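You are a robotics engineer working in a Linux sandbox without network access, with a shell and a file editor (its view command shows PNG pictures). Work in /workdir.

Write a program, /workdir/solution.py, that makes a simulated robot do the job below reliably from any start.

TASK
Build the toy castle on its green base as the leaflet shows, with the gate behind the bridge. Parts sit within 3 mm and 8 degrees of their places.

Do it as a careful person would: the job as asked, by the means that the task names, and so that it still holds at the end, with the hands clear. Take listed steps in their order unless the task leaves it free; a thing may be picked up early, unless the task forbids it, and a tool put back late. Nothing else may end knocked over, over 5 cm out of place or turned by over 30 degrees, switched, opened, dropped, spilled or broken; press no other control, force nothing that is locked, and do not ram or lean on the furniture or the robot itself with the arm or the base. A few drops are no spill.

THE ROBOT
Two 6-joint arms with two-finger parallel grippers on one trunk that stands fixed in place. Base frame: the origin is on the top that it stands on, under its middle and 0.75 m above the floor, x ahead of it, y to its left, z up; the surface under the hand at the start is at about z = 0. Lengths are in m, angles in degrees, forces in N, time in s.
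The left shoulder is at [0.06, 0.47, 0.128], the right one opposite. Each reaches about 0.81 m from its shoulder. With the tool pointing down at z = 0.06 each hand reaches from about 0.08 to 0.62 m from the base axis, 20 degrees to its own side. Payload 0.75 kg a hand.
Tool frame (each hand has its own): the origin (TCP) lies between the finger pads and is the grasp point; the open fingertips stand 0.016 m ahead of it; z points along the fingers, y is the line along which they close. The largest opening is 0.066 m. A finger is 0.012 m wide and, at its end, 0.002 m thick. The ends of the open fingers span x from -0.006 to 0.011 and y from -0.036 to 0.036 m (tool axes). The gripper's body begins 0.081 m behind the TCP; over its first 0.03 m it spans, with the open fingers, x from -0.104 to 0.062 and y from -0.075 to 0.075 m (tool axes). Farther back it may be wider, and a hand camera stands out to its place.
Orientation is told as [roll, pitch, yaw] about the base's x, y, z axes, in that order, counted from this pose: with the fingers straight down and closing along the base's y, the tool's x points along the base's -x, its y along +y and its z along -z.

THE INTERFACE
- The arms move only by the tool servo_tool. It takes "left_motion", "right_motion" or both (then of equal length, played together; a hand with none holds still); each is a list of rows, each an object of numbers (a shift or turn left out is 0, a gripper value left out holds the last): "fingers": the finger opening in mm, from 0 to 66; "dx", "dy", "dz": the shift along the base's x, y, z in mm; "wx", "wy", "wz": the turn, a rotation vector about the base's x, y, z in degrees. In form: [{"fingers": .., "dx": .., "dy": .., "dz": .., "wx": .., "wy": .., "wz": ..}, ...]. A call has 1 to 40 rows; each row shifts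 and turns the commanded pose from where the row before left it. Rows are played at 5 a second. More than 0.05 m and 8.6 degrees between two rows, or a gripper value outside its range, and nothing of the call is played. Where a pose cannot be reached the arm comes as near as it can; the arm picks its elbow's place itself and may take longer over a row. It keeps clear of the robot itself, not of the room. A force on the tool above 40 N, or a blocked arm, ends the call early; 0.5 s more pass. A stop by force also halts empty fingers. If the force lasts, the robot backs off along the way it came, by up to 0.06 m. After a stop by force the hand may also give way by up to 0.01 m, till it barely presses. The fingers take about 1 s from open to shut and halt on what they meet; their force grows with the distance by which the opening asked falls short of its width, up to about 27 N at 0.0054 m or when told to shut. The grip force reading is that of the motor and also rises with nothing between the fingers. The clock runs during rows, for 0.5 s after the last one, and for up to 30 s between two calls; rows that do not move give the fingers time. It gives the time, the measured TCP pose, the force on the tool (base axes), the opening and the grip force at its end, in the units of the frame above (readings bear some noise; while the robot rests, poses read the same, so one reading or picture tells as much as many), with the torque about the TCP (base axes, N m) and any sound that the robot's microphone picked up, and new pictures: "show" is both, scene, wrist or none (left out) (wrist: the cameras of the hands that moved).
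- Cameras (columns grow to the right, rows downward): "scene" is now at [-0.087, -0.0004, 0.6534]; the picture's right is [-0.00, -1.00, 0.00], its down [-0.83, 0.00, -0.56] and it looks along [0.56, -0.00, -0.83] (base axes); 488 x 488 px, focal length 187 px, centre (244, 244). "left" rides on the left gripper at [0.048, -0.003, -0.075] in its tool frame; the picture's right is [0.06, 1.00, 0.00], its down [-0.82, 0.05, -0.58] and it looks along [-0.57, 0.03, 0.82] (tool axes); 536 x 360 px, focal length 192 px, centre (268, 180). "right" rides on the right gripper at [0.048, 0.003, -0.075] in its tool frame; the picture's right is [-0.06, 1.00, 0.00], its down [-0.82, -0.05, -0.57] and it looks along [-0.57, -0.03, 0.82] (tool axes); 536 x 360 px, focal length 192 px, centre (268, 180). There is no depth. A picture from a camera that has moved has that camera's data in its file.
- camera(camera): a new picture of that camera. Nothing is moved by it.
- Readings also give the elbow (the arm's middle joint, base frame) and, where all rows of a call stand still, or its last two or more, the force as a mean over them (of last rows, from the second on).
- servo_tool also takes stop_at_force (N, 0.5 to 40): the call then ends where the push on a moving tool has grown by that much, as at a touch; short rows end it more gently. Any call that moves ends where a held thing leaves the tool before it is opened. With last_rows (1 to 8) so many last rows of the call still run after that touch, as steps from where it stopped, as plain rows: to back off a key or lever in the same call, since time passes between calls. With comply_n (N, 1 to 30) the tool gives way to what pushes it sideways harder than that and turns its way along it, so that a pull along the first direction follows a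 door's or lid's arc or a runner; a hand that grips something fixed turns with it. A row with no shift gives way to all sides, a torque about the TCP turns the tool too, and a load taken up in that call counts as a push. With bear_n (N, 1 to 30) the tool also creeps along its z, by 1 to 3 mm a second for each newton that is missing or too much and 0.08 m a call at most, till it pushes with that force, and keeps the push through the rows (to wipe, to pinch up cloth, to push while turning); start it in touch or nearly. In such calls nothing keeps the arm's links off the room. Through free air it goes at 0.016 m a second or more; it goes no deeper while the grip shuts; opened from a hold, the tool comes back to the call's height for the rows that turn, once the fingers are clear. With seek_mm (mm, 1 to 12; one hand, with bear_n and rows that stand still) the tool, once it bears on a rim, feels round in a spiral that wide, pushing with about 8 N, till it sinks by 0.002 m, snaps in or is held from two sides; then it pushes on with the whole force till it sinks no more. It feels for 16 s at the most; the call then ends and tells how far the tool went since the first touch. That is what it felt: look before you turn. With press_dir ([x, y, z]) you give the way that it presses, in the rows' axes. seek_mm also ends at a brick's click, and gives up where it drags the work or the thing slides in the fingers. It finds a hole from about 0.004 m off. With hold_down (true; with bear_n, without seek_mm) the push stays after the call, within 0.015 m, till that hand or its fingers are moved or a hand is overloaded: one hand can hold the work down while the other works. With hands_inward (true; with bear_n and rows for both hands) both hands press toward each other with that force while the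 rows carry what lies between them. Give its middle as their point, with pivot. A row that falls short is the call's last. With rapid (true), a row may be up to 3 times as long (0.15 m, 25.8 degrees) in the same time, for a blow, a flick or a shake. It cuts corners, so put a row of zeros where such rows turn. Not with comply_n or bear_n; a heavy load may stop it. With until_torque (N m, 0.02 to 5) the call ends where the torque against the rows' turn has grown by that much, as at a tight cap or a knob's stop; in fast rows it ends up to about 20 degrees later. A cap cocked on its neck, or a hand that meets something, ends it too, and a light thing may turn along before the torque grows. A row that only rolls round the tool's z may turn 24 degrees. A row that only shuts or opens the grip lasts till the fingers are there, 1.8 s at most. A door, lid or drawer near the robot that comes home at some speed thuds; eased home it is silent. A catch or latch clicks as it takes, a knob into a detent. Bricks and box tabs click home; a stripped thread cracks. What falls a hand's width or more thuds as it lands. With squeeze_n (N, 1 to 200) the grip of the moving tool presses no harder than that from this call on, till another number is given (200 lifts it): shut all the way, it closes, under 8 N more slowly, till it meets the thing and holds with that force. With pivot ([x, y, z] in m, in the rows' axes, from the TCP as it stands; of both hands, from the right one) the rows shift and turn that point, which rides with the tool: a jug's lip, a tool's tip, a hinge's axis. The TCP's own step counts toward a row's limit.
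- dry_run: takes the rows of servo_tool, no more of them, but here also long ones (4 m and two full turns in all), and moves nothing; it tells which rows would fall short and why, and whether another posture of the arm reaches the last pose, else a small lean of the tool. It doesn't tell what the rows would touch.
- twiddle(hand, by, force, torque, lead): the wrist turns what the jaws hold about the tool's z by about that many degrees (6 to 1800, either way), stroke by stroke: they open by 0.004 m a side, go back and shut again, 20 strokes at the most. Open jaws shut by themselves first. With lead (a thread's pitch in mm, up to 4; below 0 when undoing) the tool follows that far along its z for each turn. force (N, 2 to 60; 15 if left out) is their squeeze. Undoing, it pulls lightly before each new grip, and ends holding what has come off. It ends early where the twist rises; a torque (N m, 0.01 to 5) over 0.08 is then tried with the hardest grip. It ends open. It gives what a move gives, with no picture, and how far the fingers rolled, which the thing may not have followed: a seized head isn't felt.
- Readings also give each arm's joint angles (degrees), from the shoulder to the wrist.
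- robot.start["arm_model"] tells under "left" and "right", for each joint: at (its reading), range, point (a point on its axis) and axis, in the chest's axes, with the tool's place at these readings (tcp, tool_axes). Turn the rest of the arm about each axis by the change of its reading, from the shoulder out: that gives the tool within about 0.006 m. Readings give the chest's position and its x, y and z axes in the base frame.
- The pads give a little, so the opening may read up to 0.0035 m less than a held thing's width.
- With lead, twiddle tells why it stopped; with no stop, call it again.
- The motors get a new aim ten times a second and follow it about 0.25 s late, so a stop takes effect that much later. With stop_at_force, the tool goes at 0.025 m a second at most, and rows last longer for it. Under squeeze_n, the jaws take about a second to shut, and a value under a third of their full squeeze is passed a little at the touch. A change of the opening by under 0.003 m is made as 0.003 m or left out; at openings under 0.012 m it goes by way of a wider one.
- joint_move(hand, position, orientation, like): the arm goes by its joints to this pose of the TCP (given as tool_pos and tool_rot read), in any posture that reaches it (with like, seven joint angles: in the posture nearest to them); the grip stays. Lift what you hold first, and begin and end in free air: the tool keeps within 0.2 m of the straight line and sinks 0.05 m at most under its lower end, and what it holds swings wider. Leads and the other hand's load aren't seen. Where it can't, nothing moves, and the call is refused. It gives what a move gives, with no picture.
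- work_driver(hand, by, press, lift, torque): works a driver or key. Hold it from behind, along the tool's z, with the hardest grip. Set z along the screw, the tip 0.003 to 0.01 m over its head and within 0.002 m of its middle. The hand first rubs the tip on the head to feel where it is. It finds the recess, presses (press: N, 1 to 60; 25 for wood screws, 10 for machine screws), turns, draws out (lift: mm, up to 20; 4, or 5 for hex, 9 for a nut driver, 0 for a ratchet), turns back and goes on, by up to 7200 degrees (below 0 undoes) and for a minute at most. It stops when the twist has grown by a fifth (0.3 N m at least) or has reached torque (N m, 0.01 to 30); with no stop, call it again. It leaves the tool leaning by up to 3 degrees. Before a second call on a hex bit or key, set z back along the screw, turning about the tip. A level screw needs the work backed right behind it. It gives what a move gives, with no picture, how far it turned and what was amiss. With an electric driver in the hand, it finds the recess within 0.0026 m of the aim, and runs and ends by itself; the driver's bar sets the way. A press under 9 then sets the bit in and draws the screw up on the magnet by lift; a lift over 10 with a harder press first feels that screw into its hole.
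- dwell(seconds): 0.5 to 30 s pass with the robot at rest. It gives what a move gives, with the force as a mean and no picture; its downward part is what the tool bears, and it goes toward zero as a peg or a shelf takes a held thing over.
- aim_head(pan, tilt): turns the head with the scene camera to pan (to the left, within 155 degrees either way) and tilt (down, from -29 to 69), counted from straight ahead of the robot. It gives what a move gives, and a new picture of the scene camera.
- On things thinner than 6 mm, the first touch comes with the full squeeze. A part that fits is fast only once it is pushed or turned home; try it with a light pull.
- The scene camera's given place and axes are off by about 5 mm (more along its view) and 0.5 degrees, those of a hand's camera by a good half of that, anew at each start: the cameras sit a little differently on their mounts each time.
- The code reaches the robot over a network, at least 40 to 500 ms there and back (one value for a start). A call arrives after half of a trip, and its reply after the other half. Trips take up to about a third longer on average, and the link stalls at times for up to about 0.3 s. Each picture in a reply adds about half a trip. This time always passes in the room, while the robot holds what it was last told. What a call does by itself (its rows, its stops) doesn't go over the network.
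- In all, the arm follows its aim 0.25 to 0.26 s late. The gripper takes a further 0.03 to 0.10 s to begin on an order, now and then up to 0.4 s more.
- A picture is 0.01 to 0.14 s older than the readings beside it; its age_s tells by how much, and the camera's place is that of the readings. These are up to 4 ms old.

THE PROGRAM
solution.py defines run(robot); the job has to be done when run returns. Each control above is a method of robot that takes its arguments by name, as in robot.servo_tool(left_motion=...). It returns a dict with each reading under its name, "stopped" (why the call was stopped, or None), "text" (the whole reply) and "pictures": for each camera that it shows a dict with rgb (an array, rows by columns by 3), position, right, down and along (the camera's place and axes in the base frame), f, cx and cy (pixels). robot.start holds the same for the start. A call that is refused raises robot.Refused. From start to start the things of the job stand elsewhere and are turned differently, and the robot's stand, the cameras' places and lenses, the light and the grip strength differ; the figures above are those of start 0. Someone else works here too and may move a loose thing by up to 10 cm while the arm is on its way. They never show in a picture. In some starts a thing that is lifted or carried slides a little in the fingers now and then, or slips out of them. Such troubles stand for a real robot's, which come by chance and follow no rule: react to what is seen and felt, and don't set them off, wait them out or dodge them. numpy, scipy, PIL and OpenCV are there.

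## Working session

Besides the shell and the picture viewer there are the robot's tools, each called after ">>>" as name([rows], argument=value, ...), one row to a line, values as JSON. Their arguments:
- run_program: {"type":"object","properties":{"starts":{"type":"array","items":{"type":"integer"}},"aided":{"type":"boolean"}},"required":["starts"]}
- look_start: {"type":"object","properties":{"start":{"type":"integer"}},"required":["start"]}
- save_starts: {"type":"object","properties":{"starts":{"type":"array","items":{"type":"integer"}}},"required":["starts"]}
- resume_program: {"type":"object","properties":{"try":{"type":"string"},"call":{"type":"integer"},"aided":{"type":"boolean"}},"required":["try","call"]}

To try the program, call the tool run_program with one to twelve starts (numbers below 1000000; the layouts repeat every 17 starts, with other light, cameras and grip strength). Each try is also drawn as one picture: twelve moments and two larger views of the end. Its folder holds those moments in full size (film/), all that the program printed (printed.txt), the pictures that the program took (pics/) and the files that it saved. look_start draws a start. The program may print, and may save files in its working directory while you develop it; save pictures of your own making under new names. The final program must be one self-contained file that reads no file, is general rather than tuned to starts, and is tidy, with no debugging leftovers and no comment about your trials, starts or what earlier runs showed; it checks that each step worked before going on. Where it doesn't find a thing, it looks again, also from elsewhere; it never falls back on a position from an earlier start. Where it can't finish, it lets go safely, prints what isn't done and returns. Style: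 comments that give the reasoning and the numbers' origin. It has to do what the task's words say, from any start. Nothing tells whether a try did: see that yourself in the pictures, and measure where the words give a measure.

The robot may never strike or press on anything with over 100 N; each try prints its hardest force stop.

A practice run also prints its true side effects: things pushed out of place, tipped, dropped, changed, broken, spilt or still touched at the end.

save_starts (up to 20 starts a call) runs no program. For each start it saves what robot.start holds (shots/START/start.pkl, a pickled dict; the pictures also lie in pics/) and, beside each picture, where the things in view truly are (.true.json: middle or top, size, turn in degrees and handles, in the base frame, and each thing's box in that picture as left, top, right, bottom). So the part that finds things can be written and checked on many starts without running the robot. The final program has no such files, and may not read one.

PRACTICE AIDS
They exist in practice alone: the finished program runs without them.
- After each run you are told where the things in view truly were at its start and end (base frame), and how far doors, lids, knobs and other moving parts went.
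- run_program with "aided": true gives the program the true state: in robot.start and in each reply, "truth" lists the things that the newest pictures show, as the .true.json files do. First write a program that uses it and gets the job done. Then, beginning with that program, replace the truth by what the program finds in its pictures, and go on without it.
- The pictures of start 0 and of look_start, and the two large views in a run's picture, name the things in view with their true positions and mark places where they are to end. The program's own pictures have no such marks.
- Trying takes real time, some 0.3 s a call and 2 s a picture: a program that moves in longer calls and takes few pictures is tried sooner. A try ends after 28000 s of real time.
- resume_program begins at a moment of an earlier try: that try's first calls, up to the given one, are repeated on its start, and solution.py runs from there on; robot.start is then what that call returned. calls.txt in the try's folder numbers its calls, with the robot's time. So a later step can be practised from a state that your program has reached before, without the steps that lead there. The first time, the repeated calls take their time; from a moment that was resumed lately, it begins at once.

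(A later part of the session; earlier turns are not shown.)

```bash
cd /workdir && cat src/a_geom.py src/b_shapes.py
```

```text
import collections
import contextlib
import copy
import functools
import itertools

import cv2
import numpy as np
from scipy.linalg import block_diag
from scipy.spatial import ConvexHull, cKDTree
from scipy.spatial.transform import Rotation

# ---------------------------------------------------------------------------------------------
# Poses. Lengths are in mm and angles in degrees throughout; a pose is a 4 x 4 matrix.
# ---------------------------------------------------------------------------------------------

UP = np.array([0.0, 0.0, 1.0])


def turn(*rotvec):
    """Rotation matrix of a rotation vector."""
    return cv2.Rodrigues(np.radians(np.array(rotvec, float).reshape(3)))[0]


def rotvec(R):
    return np.degrees(Rotation.from_matrix(R[:3, :3]).as_rotvec())


def pose(p=(0, 0, 0), R=None, yaw=0.0):
    T = np.eye(4)
    T[:3, :3] = turn(0, 0, yaw) if R is None else R
    T[:3, 3] = p
    return T


def as_pose(six):
    return pose(six[:3], turn(six[3:]))


def inverse(T):
    return pose(-T[:3, :3].T @ T[:3, 3], T[:3, :3].T)


def carry(T, points):
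    return np.asarray(points, float) @ T[:3, :3].T + T[:3, 3]


def shifted(T, shift):
    return pose(T[:3, 3] + shift, T[:3, :3])


def nudge(step, pivot):
    """The motion that turns by step[3:] about the pivot and then shifts by step[:3]."""
    R = turn(step[3:])
    return pose(pivot + step[:3] - R @ pivot, R)


def offset(A, B):
    """Shift and turn that lead from pose A to pose B, as six numbers."""
    return np.r_[B[:3, 3] - A[:3, 3], rotvec(B[:3, :3] @ A[:3, :3].T)]


def between(A, B, share):
    return nudge(share * offset(A, B), A[:3, 3]) @ A


def norm(v):
    return float(np.linalg.norm(v))


def unit(v):
    return v / np.maximum(np.linalg.norm(v, axis=-1, keepdims=True), 1e-9)


def yaw_of(T):
    return float(np.degrees(np.arctan2(T[1, 0], T[0, 0])))


def lean_of(T):
    return float(np.degrees(np.arccos(np.clip(T[2, 2], -1, 1))))


def grid(*axes):
    return np.array(list(itertools.product(*axes)), float)


def span(half, step):
    return np.arange(-(half // step), half // step + 1) * step


# ---------------------------------------------------------------------------------------------
# Shapes: unions of convex solids, with points along their edges to look for in the pictures.
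# ---------------------------------------------------------------------------------------------

class Solid:
    """Convex hull of some corners. Edges bent by less than `smooth` only show as its outline."""

    def __init__(self, corners, smooth=0.0):
        self.corners, self.smooth = np.asarray(corners, float), smooth
        planes = []
        for plane in ConvexHull(self.corners).equations:
            if not any(np.allclose(plane, known, atol=1e-5) for known in planes):
                planes.append(plane)
        self.planes = np.array(planes)
        self.middle = (self.corners.min(0) + self.corners.max(0)) / 2
        self.radius = np.linalg.norm(self.corners - self.middle, axis=1).max()

    def distance(self, points):
        """Signed distance, exact in front of a face and a little short near edges."""
        return (points @ self.planes[:, :3].T + self.planes[:, 3]).max(-1)

    def edges(self):
        on = np.abs(self.corners @ self.planes[:, :3].T + self.planes[:, 3]) < 1e-4
        for i, j in itertools.combinations(range(len(self.corners)), 2):
            faces = np.flatnonzero(on[i] & on[j])
            if len(faces) == 2:
                left, right = self.planes[faces, :3]
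                soft = left @ right > np.cos(np.radians(self.smooth))
                yield self.corners[i], self.corners[j], left, right, soft


class Shape:
    """Solids plus painted lines (start, end, normal of the face that bears them)."""

    def __init__(self, solids, lines=(), spacing=2.0):
        self.solids = solids
        lines = np.array(lines, float).reshape(-1, 3, 3)
        self.corners = np.vstack([s.corners for s in solids] or list(lines[:, :2]))
        self.middle = (self.corners.min(0) + self.corners.max(0)) / 2
        self.radius = np.linalg.norm(self.corners - self.middle, axis=1).max()
        edges = [edge for solid in solids for edge in solid.edges()]
        edges += [(a, b, n, n, False) for a, b, n in lines]
        rows = []
        for k, (a, b, left, right, soft) in enumerate(edges):
            count = max(1, round(norm(b - a) / spacing))
            for share in (np.arange(count) + 0.5) / count:
                rows.append([*(a + share * (b - a)), *(b - a) / count, *left, *right, soft, k])
        rows = np.array(rows)
        # Probe a small circle round each point. Where solids meet flush, or the point is buried,
        # there is no edge to see; elsewhere the free probes tell the way out of the material.
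        along = unit(rows[:, 3:6])
        angles = np.radians(np.arange(24) * 15 + 4)[:, None, None]
        circle = np.cos(angles) * rows[:, 6:9] + np.sin(angles) * np.cross(along, rows[:, 6:9])
        free = self.distance(rows[:, :3] + 0.1 * circle) > 0
        painted = (rows[:, 6:9] == rows[:, 9:12]).all(1)
        real = (free.sum(0) > 1) & ((free.sum(0) != 12) | painted)
        rows = rows[real]
        self.points, self.steps = rows[:, :3], rows[:, 3:6]
        self.left, self.right = rows[:, 6:9], rows[:, 9:12]
        self.soft, self.edge = rows[:, 12] > 0, rows[:, 13].astype(int)
        self.out = unit((circle * free[..., None]).sum(0) + 1e-3 * circle[0])[real]
        # A thinner set of points for clearances, and some inside for the colour and the balance.
        skin = np.vstack([self.corners, self.points])
        self.skin = skin[np.unique(skin // 4, axis=0, return_index=True)[1]]
        cloud = np.random.default_rng(0).uniform(self.corners.min(0), self.corners.max(0), (4000, 3))
        self.inside = cloud[self.distance(cloud) < 0]

    def distance(self, points):
        distance = np.full(points.shape[:-1], np.inf)
        for solid in self.solids:
            distance = np.minimum(distance, solid.distance(points))
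        return distance

    def meets(self, eye, rays):
        """At which share of each line from the eye to eye + ray it meets the shape; 1 if it does not."""
        shares, ways = np.ones(len(rays)), unit(rays)
        for solid in self.solids:
            to = solid.middle - eye
            near = np.flatnonzero(to @ to - np.maximum(ways @ to, 0) ** 2 < solid.radius ** 2)
            if near.size:
                rate = rays[near] @ solid.planes[:, :3].T
                rate[rate == 0] = 1e-12
                t = -(solid.planes[:, :3] @ eye + solid.planes[:, 3]) / rate
                enters, leaves = np.where(rate < 0, t, 0).max(1), np.where(rate > 0, t, 1).min(1, initial=1)
                shares[near] = np.minimum(shares[near], np.where(enters < leaves, enters, 1))
        return shares


def rings(levels, sides, at=(0, 0)):
    """Corners of regular polygons given as (z, width); the first corner points along x."""
    angles = np.arange(sides) * 2 * np.pi / sides
    stretch = 1 / np.cos(np.pi / 6) if sides == 6 else 1.0  # hexagons are measured across flats
    return [(at[0] + stretch * width / 2 * np.cos(a), at[1] + stretch * width / 2 * np.sin(a), z)
            for z, width in levels for a in angles]


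def hexagon(*levels, at=(0, 0)):
    return Solid(rings(levels, 6, at))


def cylinder(*levels, at=(0, 0)):
    return Solid(rings(levels, 16, at), 30)


def box(xs, ys, zs):
    return Solid(grid(xs, ys, zs))


def polyline(points, normal):
    return [(a, b, normal) for a, b in zip(points[:-1], points[1:])]
import os, time, pickle  #DEV
np.set_printoptions(precision=2, suppress=True, linewidth=170)  #DEV
DEV = {"call": 0, "time": 0.0, "truth": [], "snapshot": lambda job: None}  #DEV
def trace(*words, level=1):  #DEV
    if os.environ.get("TRACE") is None: print(f"{DEV['call']:4d} {DEV['time']:6.1f}", *words, file=open("trace.txt", "a")) if level < 3 else None  #DEV
    elif level <= int(os.environ["TRACE"]): print(f"{DEV['call']:4d}", *words)  #DEV
def versus(thing):  #DEV
    ts = [T for k, T in DEV["truth"] if k == thing.kind]  #DEV
    if not ts: return ""  #DEV
    T = min(ts, key=lambda T: norm(T[:3, 3] - thing.T[:3, 3]))  #DEV
    m = {"gate": 180, "battlement": 180, "bridge": 180, "keep": 60, "turret": 60, "roof": 60}.get(thing.kind, 360)  #DEV
    return "(%.1f %.1f %.1f | %.1f)" % (*(thing.T[:3, 3] - T[:3, 3]), (yaw_of(thing.T) - yaw_of(T) + m / 2) % m - m / 2)  #DEV
from a_geom import *  #DEV


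# ---------------------------------------------------------------------------------------------
# The kit, measured from close pictures to about 0.3 mm. Each part stands on z = 0 of its frame.
# ---------------------------------------------------------------------------------------------

PLATE, STUD_CIRCLE, PINS = 12.0, 85.0, (-65.0, -95.0)
TOWER_SHOULDER, TURRET_CAP, KEEP_CAP = 61.8, 45.0, 127.9


def polar(radius, angle, z=0.0):
    return turn(0, 0, angle) @ [radius, 0, z]


def loop(points, normal):
    return polyline([*points, points[0]], normal)


def mouth(width, sides=6):
    return loop(rings([(0, width)], sides), -UP)


def windows(radius, half, sill, spring):
    arch = [(half * np.cos(a), spring + half * np.sin(a)) for a in np.radians(np.arange(0, 181, 45))]
    return [line for R in (turn(0, 0, a) for a in range(30, 360, 60))
            for line in loop([R @ [radius, y, z] for y, z in [(half, sill), *arch, (-half, sill)]], R[:, 0])]


def base_shape():
    """x points to the rear stud; sand, moat and path are painted on."""
    plate = [turn(0, 0, a) @ [half, side * (half * np.tan(np.pi / 6) - 4), z]
             for z, half in ((0, 125.6), (PLATE - 0.6, 125.6), (PLATE, 125.0))
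             for a in range(0, 360, 60) for side in (-1, 1)]
    solids = [Solid(plate, 35), hexagon((PLATE, 26.6), (23.9, 26.6), (26.2, 23))]
    solids += [hexagon((PLATE, 44.6), (21.85, 44.6), (24.1, 40.8), at=polar(STUD_CIRCLE, a))
               for a in (0, 120, 240)]
    solids += [cylinder((PLATE, 5.7), (20.5, 5.7), (22, 3.4), at=(x, 0)) for x in PINS]
    lines = loop([polar(STUD_CIRCLE, a, PLATE) for a in (0, 120, 240)], UP)
    lines += [((x, -y, PLATE), (x, y, PLATE), UP) for x, y in ((-61.3, 70), (-94.3, 80))]
    lines += polyline([(x, y, PLATE) for x, y in ((-123, 20.3), (-97.7, 20.3), (-97.7, -20.3), (-123, -20.3))], UP)
    return Shape(solids, lines)


def tower_shape():
    """x points between the two slots, which is toward the castle's middle."""
    solids = [hexagon((0, 52.1), (TOWER_SHOULDER, 52.1)),
              hexagon((TOWER_SHOULDER, 44.75), (67.8, 44.75), (70, 40.9))]
    solids += [Solid([turn(0, 0, a) @ [x, side * y, z] for x in (25.5, 32.8) for y in (6.7, 9.5) for z in (0, 55.3)])
               for a in (-30, 30) for side in (-1, 1)]
    return Shape(solids, mouth(46.8))


def wall_shape(arch):
    thick = (-5.9, 5.9)
    solids = [box((x - 6, x + 6), thick, (50, 58)) for x in (-30.4, -10.15, 10.15, 30.4)]
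    if not arch:
        return Shape(solids + [box((-47, 47), thick, (0, 50))])
    for side in (-1, 1):
        haunch = ((16.5, 23.8), (16.5, 50), (4.3, 50), (4.3, 35.8))
        solids += [box((side * 16.5, side * 47), thick, (0, 50)),
                   Solid([(side * x, y, z) for x, z in haunch for y in thick])]
    return Shape(solids + [box((-4.3, 4.3), thick, (35.8, 50))])


def bridge_shape():
    solids = [box((-28, 28), (-18.3, 18.3), (0, 5.2))]
    solids += [box((-28, 28), (side * 18.3, side * 21.8), (0, 17.3)) for side in (-1, 1)]
    return Shape(solids, [line for x in (-15, 15) for z, normal in ((5.2, UP), (0, -UP))
                          for line in loop(rings([(z, 7.7)], 12, (x, 0)), normal)])


def leaflet_shape():
    """A board that leans back by 30 degrees, with the rules between its panels."""
    R = turn(0, 30, 0)
    rules = [((-208, z), (208, z)) for z in (7, 97, 184, 270)] + [((y, 97), (y, 270)) for y in (-103, 0, 103)]
    return Shape([Solid(grid((0, 1), (-211, 211), (0, 302)) @ R.T)],
                 [(R @ [0, *a], R @ [0, *b], -R[:, 0]) for a, b in rules], 5.0)


SHAPES = {
    "leaflet": leaflet_shape(),
    "base": base_shape(),
    "tower": tower_shape(),
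    "gate": wall_shape(arch=True),
    "battlement": wall_shape(arch=False),
    "bridge": bridge_shape(),
    "keep": Shape([hexagon((0, 34.2), (118.9, 34.2)), hexagon((118.9, 40.2), (KEEP_CAP, 40.2)),
                   cylinder((KEEP_CAP, 6), (137, 6), (140, 3.4))],
                  windows(17.1, 2.25, 93.4, 108.5) + mouth(28.7)),
    "turret": Shape([hexagon((0, 52.2), (39.9, 52.2)), hexagon((39.9, 56.1), (TURRET_CAP, 56.1)),
                     cylinder((TURRET_CAP, 13.7), (67.8, 13.7), (69, 11.2))],
                    windows(26.1, 3.9, 9.9, 23.2) + mouth(46.8)),
    "flag": Shape([cylinder((0, 23.2), (3.2, 23.2)), cylinder((3.2, 14.5), (17.9, 14.5)),
                   cylinder((17.9, 4.75), (70, 4.75)),
                   Solid([(x, y, z) for x, z in ((1.5, 48), (1.5, 67.7), (30, 58.2)) for y in (-0.6, 0.6)])],
                  mouth(7.2, 12), 1.0),
    "roof": Shape([hexagon((0, 70.4), (99, 4))]),
}

# The smallest turn about its own axis that leaves each thing as it was.
REPEAT = {"leaflet": 360, "base": 360, "tower": 360, "gate": 180, "battlement": 180, "bridge": 180,
          "keep": 60, "turret": 60, "flag": 360, "roof": 60}
HOLLOW = ("tower", "turret", "keep", "roof")
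FACINGS = {"base": 6, "tower": 6, "flag": 12}  # turns that are tried where they look nearly alike

# Colours against the bare table, as logarithms of brightness, red / green and green / blue: the
# middle and the spread. Seen like that, they hardly change with the light or the camera.
TINTS = {"leaflet": ((-0.3, 0, 0), (1, 0.3, 0.3)),
         "base": ((-0.7, -0.6, 0.55), (0.5, 0.25, 0.25)),
         "tower": ((-0.9, -0.06, -0.04), (0.5, 0.06, 0.06)),
         "gate": ((-0.55, 0.12, 0.3), (0.45, 0.08, 0.12)),
         "battlement": ((-0.8, -0.05, -0.04), (0.45, 0.06, 0.06)),
         "bridge": ((-1.3, 0.3, 0.26), (0.6, 0.13, 0.15)),
         "keep": ((-0.3, 0, 0.04), (0.45, 0.05, 0.05)),
         "turret": ((-0.3, 0.02, 0.17), (0.5, 0.06, 0.06)),
         "flag": ((-1.0, 0.85, 0.08), (0.6, 0.4, 0.2)),
         "roof": ((-1.45, 0.31, 0.06), (0.5, 0.12, 0.09))}


# ---------------------------------------------------------------------------------------------
# The robot. The fingers are given shut, in the tool's axes; each moves by half the opening.
# ---------------------------------------------------------------------------------------------

def finger_edges(side):
    """The edges that stand out against the table in the hand's own picture."""
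    ends = [((-1.8, 0.1, 16.3), (-22.1, 5.7, -40)), ((8.1, 0.1, 16.3), (-1.8, 0.1, 16.3)),
            ((8.1, 1.9, 16.3), (16.2, 19.5, -24.4)), ((24.4, 9, -43.1), (24.4, 22, -43.1))]
    return Shape([], [(*np.multiply(pair, [1, side, 1]), (1, 0, 0)) for pair in ends], 1.0)


def finger_shape(side):
    blade = [(x, y, 16.3) for x in (-1.8, 8.1) for y in (0.1, 1.9)]
    blade += [(-25, 6.5, -48), (21, 5, -38), (19, 25, -37), (-24, 26, -48)]
    return Shape([Solid(np.multiply(blade, [1, side, 1])),
                  box((-24, 24.6), (side * 5.6, side * 27), (-43, -56)),
                  box((-20, 19), (side * 6, side * 36), (-56, -81))], spacing=6.0)


FINGER_EDGES = {side: finger_edges(side) for side in (1, -1)}
FINGERS = {side: finger_shape(side) for side in (1, -1)}
TIP = np.array([3.0, 0.0, 15.0])  # the pads lean inward, so they bear at their very ends

# Within its stated bounds the gripper's body is a cross, as the other hand's camera shows: the
# fingers' rail, a camera on either side of it, and the wrist behind.
GRIPPER = Shape([box((-28, 26), (-76, 76), (-73, -112)), box((26, 64), (-17, 17), (-68, -125)),
                 box((-45, -28), (-32, 32), (-76, -112)), box((-106, -28), (-27, 27), (-88, -145)),
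                 box((-48, 48), (-42, 42), (-112, -235))], spacing=6.0)
FOREARM = Shape([box((-38, 38), (-38, 38), (0, -300))], spacing=10.0)

# An arm's foot. Dry runs tell its size: the robot keeps its hands some 3 mm clear of this.
PEDESTAL = Shape([Solid(np.vstack([grid((-x, x), (-y, y), (0, 83)) for x, y in ((106, 50), (59, 97))])),
                  cylinder((83, 126), (150, 126))], spacing=10.0)
CAMERA_POST = Shape([cylinder((0, 108), (25, 108)), cylinder((25, 70), (560, 70))], spacing=10.0)
```

```bash
cd /workdir && cat src/e_arm.py src/z_dev.py
```

```text
from d_search import *  #DEV


# ---------------------------------------------------------------------------------------------
# An arm: its kinematics, what its readings get wrong, and how it trails its command.
# ---------------------------------------------------------------------------------------------

class Trouble(Exception):
    """A step has not worked. The job goes on from what is then seen."""


# The links are those of robot.start["arm_model"]: waist, shoulder, elbow and a three-axis wrist.
# The ranges stop short of the joints' own, of the straight elbow and of the straight wrist.
AXES = np.eye(3)[[2, 1, 1, 2, 1, 2]]
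LENGTHS = (0.0, 305.94, 300.0, 0.0, 0.0, 200.0)
RANGES = np.array([(-135, 135), (-88, 79), (14, 161), (-170, 170), (12, 123), (-171, 171)])
DOWN = np.diag([-1.0, 1.0, -1.0])
WIDEST = 66.0

# The true hand differs from the read one by four sets of six numbers, which are learnt from the
# pictures: the arm's mounting, its joints' zeros, the tool's seat, and a rest that changes from
# posture to posture. These are their sizes, as found by fitting them to many views of the base.
FLAWS = np.array([8, 8, 3, 0.5, 0.5, 1, 0.1, 0.5, 0.5, 3, 2, 3,
                  0.6, 0.6, 0.8, 0.3, 0.3, 0.1, 0.6, 0.6, 0.6, 0.1, 0.1, 0.1])

# Without load, a joint follows once its command leads by this many degrees (stepped to and fro).
PLAY = np.array([0.13, 0.3, 0.05, 0.13, 0.15, 0.1])


def camera_pose(picture):
    axes = Rotation.from_matrix(np.c_[picture["right"], picture["down"], picture["along"]])
    return pose(1000 * np.array(picture["position"]), axes.as_matrix())


def fingers_at(T, opening, shapes=FINGERS, parent=None):
    return [Body(T @ pose((0, side * opening / 2, 0)), shape, parent) for side, shape in shapes.items()]


class Arm(Body):
    """T is where the hand is believed to be truly; q are the joint angles as they are read."""

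    def __init__(self, robot, side):
        super().__init__(np.eye(4), GRIPPER)
        self.robot, self.side, self.sign = robot, side, 1 if side == "left" else -1
        self.shoulder = np.array([60.0, 470.0 * self.sign, 128.0])
        self.flaws, self.doubt = np.zeros(24), np.diag(FLAWS ** 2)
        self.held = None
        self.command = self.reading(robot.start)
        self.q, self.drag = self.solve(self.command), np.zeros((2, 6))
        self.note(robot.start)
        self.told_mount = inverse(self.command) @ camera_pose(robot.start["pictures"][side])
        self.mount = self.find_mount(robot.start["pictures"][side])

    def links(self, q):
        """Poses at the ends of the six links; the last is the tool's."""
        T, ends = pose(self.shoulder), []
        for angle, axis, length in zip(q, AXES, LENGTHS):
            R = turn(angle * axis)
            T = T @ pose(length * R[:, 2], R)
            ends.append(T)
        return ends

    def solve(self, T):
        """Joint angles for a read pose, elbow up. Beyond the reach the elbow comes out straight."""
        x, y, z = T[:3, 3] - LENGTHS[5] * T[:3, 2] - self.shoulder
        upper, lower = LENGTHS[1:3]
        waist = np.arctan2(y, x)
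        elbow = np.arccos(np.clip((x * x + y * y + z * z - upper ** 2 - lower ** 2) / (2 * upper * lower), -1, 1))
        shoulder = np.arctan2(np.hypot(x, y), z) - np.arctan2(lower * np.sin(elbow), upper + lower * np.cos(elbow))
        M = (turn(0, 0, np.degrees(waist)) @ turn(0, np.degrees(shoulder + elbow), 0)).T @ T[:3, :3]
        return np.degrees([waist, shoulder, elbow, np.arctan2(M[1, 2], M[0, 2]),
                           np.arccos(np.clip(M[2, 2], -1, 1)), np.arctan2(M[2, 1], -M[2, 0])])

    def truly(self, q):
        mount, zeros, tool, rest = self.flaws.reshape(4, 6)
        T = nudge(mount, self.shoulder) @ self.links(q + zeros)[-1] @ as_pose(tool)
        return nudge(rest, T[:3, 3]) @ T

    def joints_for(self, T):
        mount, zeros, tool, rest = self.flaws.reshape(4, 6)
        T = nudge(-rest, T[:3, 3]) @ T
        return self.solve(inverse(nudge(mount, self.shoulder)) @ T @ inverse(as_pose(tool))) - zeros

    @staticmethod
    def spare(q):
        """Degrees by which the joints are within their ranges."""
        return min((q - RANGES[:, 0]).min(), (RANGES[:, 1] - q).min())

    def leverage(self):
        """How the hand's pose changes with each of the flaws."""
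        def turns(axes, points):
            return np.vstack([np.radians(np.cross(axes, self.T[:3, 3] - points)).T, axes.T])

        starts = [pose(self.shoulder), *self.links(self.q + self.flaws[6:12])[:-1]]
        axes = np.array([T[:3, :3] @ axis for T, axis in zip(starts, AXES)])
        return np.hstack([np.eye(6, 3), turns(np.eye(3), self.shoulder), turns(axes, np.array(starts)[:, :3, 3]),
                          block_diag(self.T[:3, :3], self.T[:3, :3]), np.eye(6)])

    def pose_doubt(self):
        J = self.leverage()
        return J @ self.doubt @ J.T

    def learn(self, doubt):
        """A picture has moved T, and leaves this doubt in it: a Kalman step for the flaws."""
        before = self.pose_doubt()
        gain = self.doubt @ self.leverage().T @ np.linalg.inv(before)
        self.flaws = self.flaws + gain @ offset(self.truly(self.q), self.T)
        self.flaws[18:] += offset(self.truly(self.q), self.T)
        self.doubt = self.doubt - gain @ (before - doubt) @ gain.T + np.diag((0.03 * FLAWS) ** 2)

    def reading(self, reply):
        turned = Rotation.from_euler("xyz", reply[f"{self.side}_tool_rot"], degrees=True)
        return pose(1000 * np.array(reply[f"{self.side}_tool_pos"]), turned.as_matrix() @ DOWN)

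    def note(self, reply):
        self.opening = 1000 * reply[f"{self.side}_grip_width"]
        self.squeeze = reply[f"{self.side}_gripper_force"]
        self.told_joints = reply[f"{self.side}_joint angles"]
        self.arrive(self.reading(reply))

    def arrive(self, read):
        """Take a new reading. The rest of the error is forgotten over some 40 degrees of travel."""
        q = self.solve(read)
        kept = np.r_[np.ones(18), np.full(6, np.exp(-norm(q - self.q) / 40))]
        self.flaws = self.flaws * kept
        self.doubt = self.doubt * np.outer(kept, kept) + np.diag((1 - kept ** 2) * FLAWS ** 2)
        T = self.truly(q)
        if self.held:
            self.held.T = T @ inverse(self.T) @ self.held.T
        self.q, self.T = q, T

    def find_mount(self, picture):
        """The camera's true place on the hand, from where it sees the fingers. It starts from the
        drawing's place (the mean of the told ones), which is off by 2 to 3 mm along each axis."""
        along = unit(np.array([-0.5735, 0.0343 * self.sign, 0.8184]))
        down = unit(np.cross(along, [0.0597 * self.sign, 0.9982, 0]))
        view = View(picture, pose((47.5, -3 * self.sign, -75.6), np.c_[np.cross(down, along), down, along]))
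        fingers = fingers_at(np.eye(4), self.opening, FINGER_EDGES)
        steps = grid(span(8, 1), span(8, 1), span(9, 1.5), [0], [0], [0])
        view.T = inverse(likely_steps(view, fingers, (), steps, np.zeros(3))[0]) @ view.T
        fit = Fit([view], fingers, {view: (3, 3, 3, 0.25, 0.25, 0.25)})
        trace("mount", self.side, view.T[:3, 3], [round(fit.quality(f), 2) for f in fingers])  #DEV
        return view.T

    def view(self):
        """A picture from the hand's camera. Its told place is a fresh reading of the tool's, too."""
        picture = self.robot.camera(camera=self.side)["pictures"][self.side]
        self.arrive(camera_pose(picture) @ inverse(self.told_mount))
        view = View(picture, self.T @ self.mount, self)
        view.hidden |= view.cover(fingers_at(self.T, self.opening), 3)
        view.hidden[-8:] = True  # the gripper's body may show there
        return view

    def parts(self, T, opening):
        """Gripper, fingers and forearm, with the tool at this pose."""
        forearm = self.links(self.joints_for(T) + self.flaws[6:12])[2]
        return [Body(T, GRIPPER), *fingers_at(T, opening), Body(forearm, FOREARM)]

    def foot(self):
        return Body(nudge(self.flaws[:6], self.shoulder) @ pose(self.shoulder * [1, 1, 0]), PEDESTAL)

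    def own_gap(self, T, opening):
        """The hand's clearance to its foot as the robot reckons it, which is by the readings."""
        read, foot = self.links(self.joints_for(T))[-1], Body(pose(self.shoulder * [1, 1, 0]), PEDESTAL)
        return min(map(foot.gap, [Body(read, GRIPPER), *fingers_at(read, opening)]))

    def play(self, rows, **options):
        """Play rows. A stop or a row that falls short leaves the command somewhere else."""
        for first in range(0, len(rows), 40):
            reply = self.robot.servo_tool(**{f"{self.side}_motion": rows[first:first + 40]}, **options)
            self.note(reply)
            if reply["stopped"]:
                self.command = self.reading(reply)
                raise Trouble(reply["stopped"])
            if "out of reach" in reply["text"]:
                self.anchor()
                raise Trouble(f"the {self.side} arm has fallen short")

    def can_play(self, rows):
        return "short" not in self.robot.dry_run(**{f"{self.side}_motion": rows})["text"]

    def can_reach(self, poses):
        """Whether the robot, which keeps clear of itself, would let the hand go through these poses."""
        aims = [*np.linspace(self.q, self.joints_for(poses[0]), 12), *map(self.joints_for, poses)]
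        return self.can_play(self.rows_to(aims, split=False)[0])

    def rows_to(self, aims, split=True):
        """Rows that lead the command through these joint angles, split to keep within a row's limits."""
        rows, command = [], self.command
        for aim in aims:
            step = offset(command, self.links(aim)[-1])
            count = int(max(norm(step[:3]) / 45, norm(step[3:]) / 8)) * split + 1
            rows += [dict(zip(("dx", "dy", "dz", "wx", "wy", "wz"), (step / count).tolist()))] * count
            command = self.links(aim)[-1]
        return rows, command

    def leads(self, q):
        """What a joint's command must be ahead of it to turn it back, to rest it and to turn it on.
        Shoulder and elbow sag under the links' weight, and their friction grows with that load
        (fitted to readings); `drag` is what this robot has been found to need beyond that."""
        upper, lower = np.sin(np.radians([q[1], q[1] + q[2]]))
        sag = -np.array([0, 0.93 * upper + 0.55 * lower, 0.72 * lower, 0, 0, 0])
        back, on = sag + np.outer([-1, 1], PLAY + 0.5 * np.abs(sag)) + self.drag
        return np.array([back, (back + on) / 2, on])

    def follow(self, path, free=True):
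        """Move through these true poses, one to a row. Each joint's command leads it on its way and
        is centred at the end, so that the arm does not creep on. In free air, half of what a joint
        then lacks is added to its lead; the rest may be the aims' scatter of about 0.1 degrees."""
        aims, mark, ways = [], self.q, np.zeros(6, int)
        for q in map(self.joints_for, path):
            if self.spare(q) < min(0, self.spare(self.q)) - 1.5:
                raise Trouble(f"the {self.side} arm cannot reach that far")
            moved = np.abs(q - mark) > 0.03
            ways, mark = np.where(moved, np.sign(q - mark).astype(int), ways), np.where(moved, q, mark)
            aims.append(q + self.leads(q)[ways + 1, range(6)])
        rows, command = self.rows_to([*aims, aims[-1], aims[-1], q + self.leads(q)[1]])
        if len(path) > 4 and not self.can_play(rows[:40]):
            raise Trouble(f"the {self.side} arm would meet the robot")
        self.command = command
        self.play(rows)
        if np.abs(q - self.q).max() > 8:
            raise Trouble(f"the {self.side} arm is not where it was sent")
        if free:
            self.drag = np.clip(self.drag + (0.3 + 0.2 * np.outer([-1, 1], ways)) * (q - self.q), -1.5, 1.5)

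    def glide(self, goal, step=20.0, free=True):
        """Straight to the goal, at `step` mm a row."""
        way = offset(self.T, goal)
        count = int(max(norm(way[:3]), 4 * norm(way[3:])) / step) + 1
        self.follow([between(self.T, goal, (k + 1) / count) for k in range(count)], free)

    def miss(self, goal, point=TIP):
        """How far a point that rides on the tool is from where it should be. Height matters less."""
        error = (carry(goal, point) - carry(self.T, point)) * [1, 1, 0.5]
        return np.hypot(norm(error), 0.7 * norm(offset(self.T, goal)[3:]))

    def settle(self, goal, tolerance, point=TIP):
        for _ in range(6):
            if self.miss(goal, point) < tolerance:
                break
            self.glide(goal, 10)
            trace("   settle", offset(self.T, goal), "drag", *self.drag, level=2)  #DEV

    def anchor(self):
        """Rows are steps from a command that is not told. A move by joints sets it outright. A nearly
        straight elbow could flip over on its way, so that is bent to 20 degrees, with the hand kept level."""
        bend = max(0, 20 - self.q[2]) * np.array([0, -0.6, 1, 0, -0.4, 0])
        command = self.links(self.q + bend + self.leads(self.q)[1])[-1]
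        like = self.told_joints + np.insert(bend, 2, 0)
        angles = Rotation.from_matrix(command[:3, :3] @ DOWN).as_euler("xyz", degrees=True)
        with contextlib.suppress(self.robot.Refused):  # the leads then have more to learn
            self.note(self.robot.joint_move(hand=self.side, position=(command[:3, 3] / 1000).tolist(),
                                            orientation=angles.tolist(), like=like.tolist()))
            self.command = command

    def set_fingers(self, opening, **options):
        self.play([{"fingers": float(min(opening, WIDEST))}, {"dx": 0.0}, {"dx": 0.0}], **options)
from h_job import *  #DEV
import io, traceback

KIND = {'castle base': 'base', 'grey tower': 'tower', 'cream turret': 'turret', 'white keep': 'keep', 'red flag': 'flag', 'beige gate': 'gate', 'grey battlement': 'battlement', 'brown bridge': 'bridge', 'brown roof': 'roof'}


def truth_pose(t):
    k = KIND[t['name']]; c = np.array(t['centre']) * 1000; y = t['yaw']
    off = {'tower': (3.5, 1.5, 0), 'flag': (9.5, 0, 0)}.get(k, (0, 0, 0)); p = c - turn(0, 0, y) @ off; p[2] = t['foot_top_z'][0] * 1000
    return k, pose(p, yaw=y + {'base': 90, 'tower': 30, 'turret': 90, 'keep': 90, 'bridge': 90}.get(k, 0))


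class Logged:
    def __init__(self, robot):
        self.robot, self.start, self.Refused, self.log, self.first = robot, robot.start, robot.Refused, [], 0
        self.log.append(("start", {}, robot.start))

    def __getattr__(self, name):
        def call(**kw):
            try:
                reply = getattr(self.robot, name)(**kw)
            except self.Refused as e:
                self.log.append((name, kw, str(e))); DEV["call"] += 1
                raise
            slim = dict(reply)
            slim["pictures"] = {c: {k: v for k, v in p.items() if k != "rgb"} for c, p in (reply.get("pictures") or {}).items()}
            self.log.append((name, kw, slim)); DEV["call"] += 1
            DEV["time"] = reply.get("time_s", DEV["time"])
            if "truth" in reply and name == "camera":
                DEV["truth"] = [truth_pose(t) for t in reply["truth"] if t["name"] in KIND]
            return reply
        return call

    def save(self):
        pickle.dump(self.log, open("log.pkl", "wb"))


def shared(robot):
    table = {"robot": robot, "Refused": robot.Refused, "GRIPPER": GRIPPER, "PEDESTAL": PEDESTAL, "POST": CAMERA_POST}
    table.update(SHAPES)
    table.update({f"grip {kind} {k}": grip for kind in HOLDS for k, grip in enumerate(grips(kind))})
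    table.update({"class " + k: v for k, v in globals().items() if isinstance(v, type) and v.__module__ in (Job.__module__, Arm.__module__, Scene.__module__, Planner.__module__, Body.__module__)})
    return table


def snapshot(job):
    if os.environ.get("TRACE") is not None: return
    names = {id(v): k for k, v in shared(job.scene.robot).items()}
    class P(pickle.Pickler):
        def persistent_id(self, o): return names.get(id(o))
    os.makedirs("snaps", exist_ok=True)
    P(open(f"snaps/{DEV['call']:04d}.pkl", "wb")).dump(job)
    job.scene.robot.save()


def restore(path, robot):
    table = shared(robot)
    class U(pickle.Unpickler):
        def persistent_load(self, k): return table[k]
    DEV["call"] = int(os.path.basename(path)[:4])
    return U(open(path, "rb")).load()


DROP = eval(open("/workdir/drop.txt").read()) if os.path.exists("/workdir/drop.txt") and os.environ.get("TRACE") is None else None
if DROP:
    plain_play, drop_rng, dropped, plain_fill = Arm.play, np.random.default_rng(), collections.Counter(), Job.fill

    def fill(self, place):
        DEV["place"], DEV["job"] = self.places.index(place), self
        plain_fill(self, place)

    def play(self, rows, **options):
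        if self.held and "fingers" not in rows[0] and DEV.get("place") in DROP["places"] and dropped[DEV["place"]] < 1:
            T, base = self.T, DEV["job"].scene.base
            for k, row in enumerate(rows[:-3]):
                T = nudge(np.array([row[a] for a in ("dx", "dy", "dz", "wx", "wy", "wz")]), T[:3, 3]) @ T
                r = norm(T[:2, 3] - base.T[:2, 3])
                if DROP["r"][0] < r < DROP["r"][1] and T[2, 3] - self.T[2, 3] + self.held.lowest() > DROP["z"] and drop_rng.random() < DROP["p"]:
                    dropped[DEV["place"]] += 1
                    plain_play(self, rows[:k] + [{**rows[k], "fingers": min(66, self.opening + 20)}] + rows[k + 1:k + 3] + [{"dx": 0.0}] * 2)
                    trace("TEST DROP", self.held.kind, self.held.T[:3, 3], "r", round(r))
                    plain_play(self, [{"fingers": 0}])
                    raise Trouble("test drop")
        plain_play(self, rows, **options)

    Arm.play, Job.fill, PATIENCE = play, fill, DROP.get('patience', 5)

DEV["snapshot"] = snapshot
plain_run = run


def run(robot):
    robot = Logged(robot)
    try:
        if robot.start.get("time_s", 0) > 1 and os.path.exists("/workdir/resume.txt"):
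            restore(open("/workdir/resume.txt").read().strip(), robot).build(False)
        else:
            plain_run(robot)
    except Exception:
        traceback.print_exc(); trace(traceback.format_exc())
    finally:
        robot.save()
        trace("END cpu", time.process_time())
```

```bash
cd /workdir && cat src/g_plan.py; cat dev/x_push.py
```

```text
from f_scene import *  #DEV


# ---------------------------------------------------------------------------------------------
# Planning: which hand takes which part how, and by which way it goes.
# ---------------------------------------------------------------------------------------------

Move = collections.namedtuple("Move", "cost arm part grip goal")

X, Y, _ = np.eye(3)
FLATS = [polar(1, angle) for angle in (30, 90, 150)]
ASKEW = [turn(angle, 0, 0) @ Y for angle in (-16, 16)]
ROUGH = 5

# Where the fingertips bear, the directions in which they may close, the width there and a cost.
# They bear near the middle of the weight and low enough for a cap to fit between the fingers.
# Rough holds only serve to set a part down elsewhere, when it is hemmed in or has fallen over.
WALL_HOLDS = [((0, 0, 43), ASKEW, 11.8, ROUGH), *(((x, 0, 30), [Y], 11.8, ROUGH) for x in (-30, 30)),
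              *(((x, 0, 29), [UP], 58, ROUGH) for x in (-30.4, 30.4))]
HOLDS = {
    "tower": [((0, 0, 40), [Y], 52.1, 0), ((0, 0, 64.5), FLATS, 44.75, ROUGH),
              *((turn(0, 0, a) @ [3.4, rib, 36], [polar(1, a)], 58.85, ROUGH) for a in (-30, 30) for rib in (-8, 8))],
    "gate": [((0, 0, 41), [Y], 11.8, 0), *WALL_HOLDS],
    "battlement": [((0, 0, 36), [Y], 11.8, 0), *WALL_HOLDS, *(((x, 0, 29), [UP], 58, ROUGH) for x in (-10.15, 10.15))],
    "keep": [((0, 0, 84), FLATS, 34.2, 0)],
    "bridge": [((0, 0, 9.5), [Y], 43.6, 0), *(((0, y, 10), [X], 56, ROUGH) for y in (-19, 19))],
    "turret": [((0, 0, 16), FLATS, 52.2, 0)],
    "flag": [((0, 0, 11), [polar(1, a) for a in (70, 90, 110)], 14.5, 0),
             ((0, 0, 11), [polar(1, a) for a in range(-50, 51, 20)], 14.5, ROUGH)],
    "roof": [((0, 0, 30), FLATS, 53, 0), ((0, 0, 42), FLATS, 45, 0), ((0, 0, 54), FLATS, 37, 1)],
}
WIDER = 16.0                 # the fingers open by this much more than the part is wide
STEEPEST = 0.45              # the fingers point down at least so much: they lean by 63 degrees at most
MARGIN = 16.0                # clearance on the way, where the arm trails its command by some mm
NEIGHBOURHOOD = 180.0        # a part this near to another may be in the way of the hand that takes that
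JOINT_STEPS = np.array([3.5, 3.0, 4.0, 7.0, 6.0, 7.5])  # degrees a row: about 0.17 m/s at full stretch


class Grip:
    """T is the tool's pose in the part's frame; `back` takes the fingertips well clear of the part."""

    def __init__(self, shape, T, width, cost=0):
        self.T, self.width, self.cost = T, width, cost
        self.opening = min(width + WIDER, WIDEST)
        self.back = max(55, TIP[2] + 20 - carry(inverse(T), shape.corners)[:, 2].min())


def grip_of(arm):
    """The grip in which this hand has its part by now."""
    return Grip(arm.held.shape, inverse(arm.held.T) @ arm.T, arm.opening)


@functools.cache
def grips(kind):
    """Each hold, with the hand turned about the closing direction and either way round. With the
    fingers 4 mm less deep, it also serves for a part that lies low on the table, unless that is round."""
    part, shorts, found = Body(np.eye(4), SHAPES[kind]), [0] if kind == "flag" else [0, 4], []
    for point, directions, width, cost in HOLDS[kind]:
        for closing, flip, pitch, short in itertools.product(directions, (1, -1), np.arange(-180, 180, 7.5), shorts):
            across = unit(np.cross(flip * closing, -UP if abs(closing[2]) < 0.5 else Y))
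            R = np.c_[across, flip * closing, np.cross(across, flip * closing)] @ turn(0, pitch, 0)
            T = pose(point - R @ (TIP + short * UP), R)
            squash = 4 if directions is ASKEW else 1  # a wall that is taken askew gives way
            if part.gap(Body(T, GRIPPER)) > 6 and min(map(part.gap, fingers_at(T, width))) > -squash:
                found.append(Grip(part.shape, T, width, max(cost, ROUGH) + 1 if short else cost))
    return found


def backed(T, distance):
    return T @ pose((0, 0, -distance))


def clearance(bodies, obstacles):
    return min(min([body.lowest(), *map(body.gap, obstacles)]) for body in bodies)


@functools.cache
def leeway(kind):
    return min(tipping(kind, np.eye(4)).min() - 20, 25)


def eased(kind, T, grip):
    """A squat part may be left a little tilted, where the hand would else lean by over 45 degrees.
    It rocks back from that, and is far from tipping over."""
    along = (T @ grip.T)[:3, 2]
    tilt = min(180 - lean_of(T @ grip.T) - 45, leeway(kind))
    if tilt <= 0 or lean_of(T) > 1:
        return T
    foot = carry(T, SHAPES[kind].corners[SHAPES[kind].corners[:, 2] == 0])
    return nudge(np.r_[0, 0, 0, tilt * unit(np.cross(UP, along))], foot[(foot @ along).argmax()]) @ T


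@functools.cache
def ladder(kind):
    """The ways of resting, ranked by how many moves it takes to stand the part up from there: one
    grip must suit both ends of a move. With each rung come the grips that can leave a part so."""
    def suited(T):
        tools = {grip: eased(kind, T, grip) @ grip.T for grip in grips(kind)}
        return {grip for grip, tool in tools.items() if tool[2, 2] < -STEEPEST
                and min(Body(tool, GRIPPER).lowest() - 4, clearance(fingers_at(tool, grip.opening), ())) > 3}

    rungs, others = [([np.eye(4)], suited(np.eye(4)))], [(T, suited(T)) for T in rests(kind)[1:]]
    while near := [(T, suit) for T, suit in others if suit & rungs[-1][1] and tipping(kind, T).min() > 6.5]:
        others = [(T, suit) for T, suit in others if not suit & rungs[-1][1]]
        rungs.append(([T for T, _ in near], set().union(*(suit for _, suit in near))))
    return rungs


class Stand:
    """A pose at which a part is taken or left, and what each arm and grip costs there. The hand
    comes and goes backward along its fingers, and upward by `rise` with the part."""

    def __init__(self, scene, part, T, rise=30.0, without=(), easy=False):
        self.part, self.T, self.rise, self.easy = part, T, rise, easy
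        self.obstacles = [body for body in scene.standing() if body is not part and body not in without]
        self.strain, self.crowding = functools.cache(self.strain), functools.cache(self.crowding)

    def pose(self, grip):
        return eased(self.part.kind, self.T, grip) if self.easy else self.T

    def strain(self, arm, grip):
        tool = self.pose(grip) @ grip.T
        if tool[2, 2] > -STEEPEST:
            return np.inf
        # Leaning away from its camera, the hand sees the part's side and what is under it.
        pitch, roll = np.degrees(np.arcsin(-tool[2, :2]))
        cost = ((pitch - (8 if self.part.kind in ("gate", "battlement") else 20)) / 25) ** 2 + abs(roll) / 30
        cost += (lean_of(self.pose(grip)) - lean_of(self.T)) / 2.5
        for T in (tool, shifted(tool, self.rise * UP), backed(tool, grip.back)):
            q = arm.joints_for(T)
            if arm.spare(q) < 3:
                return np.inf
            cost += 2 * np.exp(-arm.spare(q) / 10) + (q[3] / 120) ** 2
        return cost

    def crowding(self, arm, grip):
        tool = self.pose(grip) @ grip.T
        least = arm.own_gap(tool, grip.opening)
        for T in (tool, *(backed(tool, share * grip.back) for share in (0.5, 1)),
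                  *(shifted(tool, share * self.rise * UP) for share in (0.5, 1))):
            bodies = arm.parts(T, grip.opening)
            # Only the fingertips may come as near as 3 mm to the table.
            least = min(least, clearance(bodies, self.obstacles), bodies[0].lowest() - 4)
            if least < 3:
                return np.inf
        return 4 * max(0, 1 - least / 14) ** 2


class Planner:
    def __init__(self, scene):
        self.scene = scene
        self.tried = collections.Counter()  # a grip that has failed on a part costs more next time

    def move(self, start, ends=(None,), among=None):
        """The best way from one stand to any of some others in one go, by a fine grip or by one of
        those given. With no ends, it is the best way to take the part. Clearances take long to
        check, so that is left out for moves that cannot be the best any more."""
        part, options = start.part, []
        for arm, grip in itertools.product(self.scene.arms, grips(part.kind)):
            if (grip.cost < ROUGH if among is None else grip in among) and start.strain(arm, grip) < np.inf:
                cost = grip.cost + 2 * self.tried[part, arm, grip] + start.strain(arm, grip)
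                options += [(cost + (end.strain(arm, grip) if end else 0), arm, grip, end) for end in ends]
        best = Move(np.inf, None, part, None, None)
        for cost, arm, grip, end in sorted(options, key=lambda option: option[0]):
            for stand in filter(None, (start, end)):
                cost += stand.crowding(arm, grip) if cost < best.cost else 0
            if cost < best.cost:
                best = Move(cost, arm, part, grip, end and end.pose(grip))
        return best

    def free_stands(self, part, postures, shun=None):
        """Poses on the table with room for the part and a hand, spot by spot, the nearest first."""
        others = [body for body in self.scene.standing() if body is not part]
        spots = grid(np.arange(110, 471, 20), span(440, 20), [0])
        if shun:
            spots = spots[np.linalg.norm(spots - shun.middle(), axis=1) > NEIGHBOURHOOD]
        room = np.full(len(spots), 70.0)
        for body, height in itertools.product(others, (5, 45)):
            room = np.minimum(room, body.shape.distance(carry(inverse(body.T), spots + height * UP)))
        merits = np.where(room > 40, 4 * room - np.linalg.norm(spots - part.middle(), axis=1), -np.inf)
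        for spot in spots[peaks(spots, merits, 50, 60)]:
            poses = [pose(spot, yaw=yaw) @ posture for posture in postures
                     for yaw in range(0, REPEAT[part.kind] if lean_of(posture) < 1 else 360, 20)]
            yield [Stand(self.scene, part, T, easy=True) for T in poses if min(map(Body(T, part.shape).gap, others)) > 20]

    def detour(self, start, ends=(), shun=None):
        """Where no one move will do: set the part down so that one will, or as near to upright as can be."""
        part, onward = start.part, functools.partial(self.move, ends=ends) if ends else None
        best = Move(np.inf, None, part, None, None)
        for postures, suited in ladder(part.kind):
            least, finds = self.move(start, among=suited).cost, 0
            for stands in self.free_stands(part, postures, shun) if least < np.inf else ():
                for move, stand in sorted(((self.move(start, [s], suited), s) for s in stands), key=lambda m: m[0].cost):
                    if move.cost < best.cost and onward:
                        move = move._replace(cost=move.cost + onward(stand).cost)
                    best = min(best, move, key=lambda move: move.cost)
                finds += best.cost < np.inf
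                if best.cost < least + 2 + 2 * finds:  # the longer the search, the less choosy
                    break
            if best.cost < np.inf or is_standing(part):
                break
            onward = functools.partial(self.move, among=suited)
        return best

    def make_room(self, start, built):
        """For a part that its neighbours hem in: a move that takes the worst of them away. If it has
        fallen into the castle, that is taken down again as far as it must be, the last part first."""
        scene, part, every = self.scene, start.part, set(grips(start.part.kind))
        hardship = self.move(start, among=every).cost

        def gain(others):
            return min(hardship, 30) - min(self.move(Stand(scene, part, part.T, without=others), among=every).cost, 30)

        distances = {other: norm(other.middle() - part.middle()) for other in scene.parts if not other.parent}
        near = [other for other, distance in distances.items() if 0 < distance < NEIGHBOURHOOD]
        if hardship > ROUGH + 3 and gain(near) > 3:
            culprits = sorted(near, key=lambda other: distances[other] / 100 - gain([other]))
        else:
            culprits = built[-1:] if hardship == np.inf and gain(near + built) > 3 else []
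        moves = (self.detour(Stand(scene, other, other.T), shun=part) for other in culprits)
        return next((move for move in moves if move.cost < np.inf), None)

    def resting_place(self, arm):
        """A pose on the table at which this hand can leave what it holds, upright if it can be."""
        grip = grip_of(arm)
        for postures, _ in ladder(arm.held.kind):
            postures = [T for T in postures if (eased(arm.held.kind, T, grip) @ grip.T)[2, 2] < -STEEPEST]
            for stands in self.free_stands(arm.held, postures):
                for stand in sorted(stands, key=lambda stand: stand.strain(arm, grip)):
                    if stand.strain(arm, grip) < 15 and stand.crowding(arm, grip) < 2.5:
                        return stand.pose(grip)
        return None


def raised(arm, T, height):
    """Joint angles for this pose lifted to a height, and drawn toward the shoulder as far as the
    reach demands. A wrist that cannot keep the hand's direction stays as it is."""
    wrist, inward = arm.joints_for(T)[3:], unit((arm.shoulder - T[:3, 3]) * [1, 1, 0])
    options = [arm.joints_for(shifted(T, max(0, height - T[2, 3]) * UP + pull * inward)) for pull in range(0, 150, 15)]
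    options += [np.r_[q[:3], wrist] for q in options]
    return next((q for q in options if arm.spare(q) > 3 and np.abs(q[3:] - wrist).max() < 90), arm.joints_for(T))


def gaps_at(arm, T, obstacles):
    """Clearances of the arm and its load, with the tool at T: to the table and to each obstacle."""
    bodies = arm.parts(T, arm.opening)
    if arm.held:
        bodies.append(Body(T @ inverse(arm.T) @ arm.held.T, arm.held.shape))
    return np.array([min(body.lowest() for body in bodies), *(min(map(other.gap, bodies)) for other in obstacles)])


def in_the_open(arm, T, obstacles):
    """The lowest pose straight over this one that is well clear of everything, or else the clearest."""
    best = (-np.inf, T)
    for option in (shifted(T, rise * UP) for rise in range(0, 161, 10)):
        if arm.spare(arm.joints_for(option)) < 2 or best[0] >= MARGIN:
            break
        gap = gaps_at(arm, option, obstacles).min()
        best = (gap, option) if gap > best[0] + 1 else best
    return best[1]


def route(arm, goal, obstacles):
    """A way to the goal by straight lines in the joints, as low as it can be, so that what slips
    does not fall far. Near its ends, where the hand is close to things on purpose, it only has to
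    draw away from them."""
    def ways():
        yield []
        middle = arm.truly((arm.q + arm.joints_for(goal)) / 2)
        across = unit(np.cross(goal[:3, 3] - arm.T[:3, 3], UP))
        for rise, swerve in sorted(grid(range(0, 300, 15), span(180, 60)), key=lambda pair: pair[0] + abs(pair[1]) / 3):
            corners = [arm.T, shifted(middle, swerve * across), goal] if swerve else [arm.T, goal]
            yield [raised(arm, T, min(arm.T[2, 3], goal[2, 3]) + rise) for T in corners]
        for _ in range(200):
            yield [raised(arm, T, rng.uniform(100, 400)) + rng.normal(0, 3 * JOINT_STEPS) for T in (arm.T, middle, goal)]

    def is_clear(q):
        T = arm.truly(q)
        needs = [end_gaps + 0.15 * norm(T[:2, 3] - end[:2, 3]) - 3 for end, end_gaps in ends]
        return (gaps_at(arm, T, obstacles) >= np.minimum(MARGIN, np.minimum(*needs))).all()

    ends, rng = [(T, gaps_at(arm, T, obstacles)) for T in (arm.T, goal)], np.random.default_rng(0)
    for corners in ways():
        if min(map(arm.spare, corners), default=1) > 0:
            qs = [arm.q, *corners, arm.joints_for(goal)]
            path = np.vstack([np.linspace(a, b, int(np.abs((b - a) / JOINT_STEPS).max()) + 2)[1:] for a, b in zip(qs, qs[1:])])
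            if all(map(is_clear, rng.permutation(path))):
                return list(map(arm.truly, path))
    raise Trouble(f"the {arm.side} arm finds no clear way")


plain_let_go, plain_seat = Job.let_go, Job.seat
def let_go(self, arm, floor=0.0):
    if arm.held.kind == "tower" and floor > 5:
        T0 = arm.T
        arm.glide(shifted(arm.T, -PUSH * arm.held.T[:3, 0] + 0.5 * UP), 1, free=False)
        trace("PUSH moved", offset(T0, arm.T))
    plain_let_go(self, arm, floor)
def seat(self, place):
    return self.scene.base.T @ place.T if place.kind == "tower" else plain_seat(self, place)
plain_fill2 = Job.fill
def fill(self, place):
    if place.kind != "tower":
        self.inspect(); raise KeyError("done")
    plain_fill2(self, place)
Job.let_go, Job.seat, Job.fill = let_go, seat, fill
```

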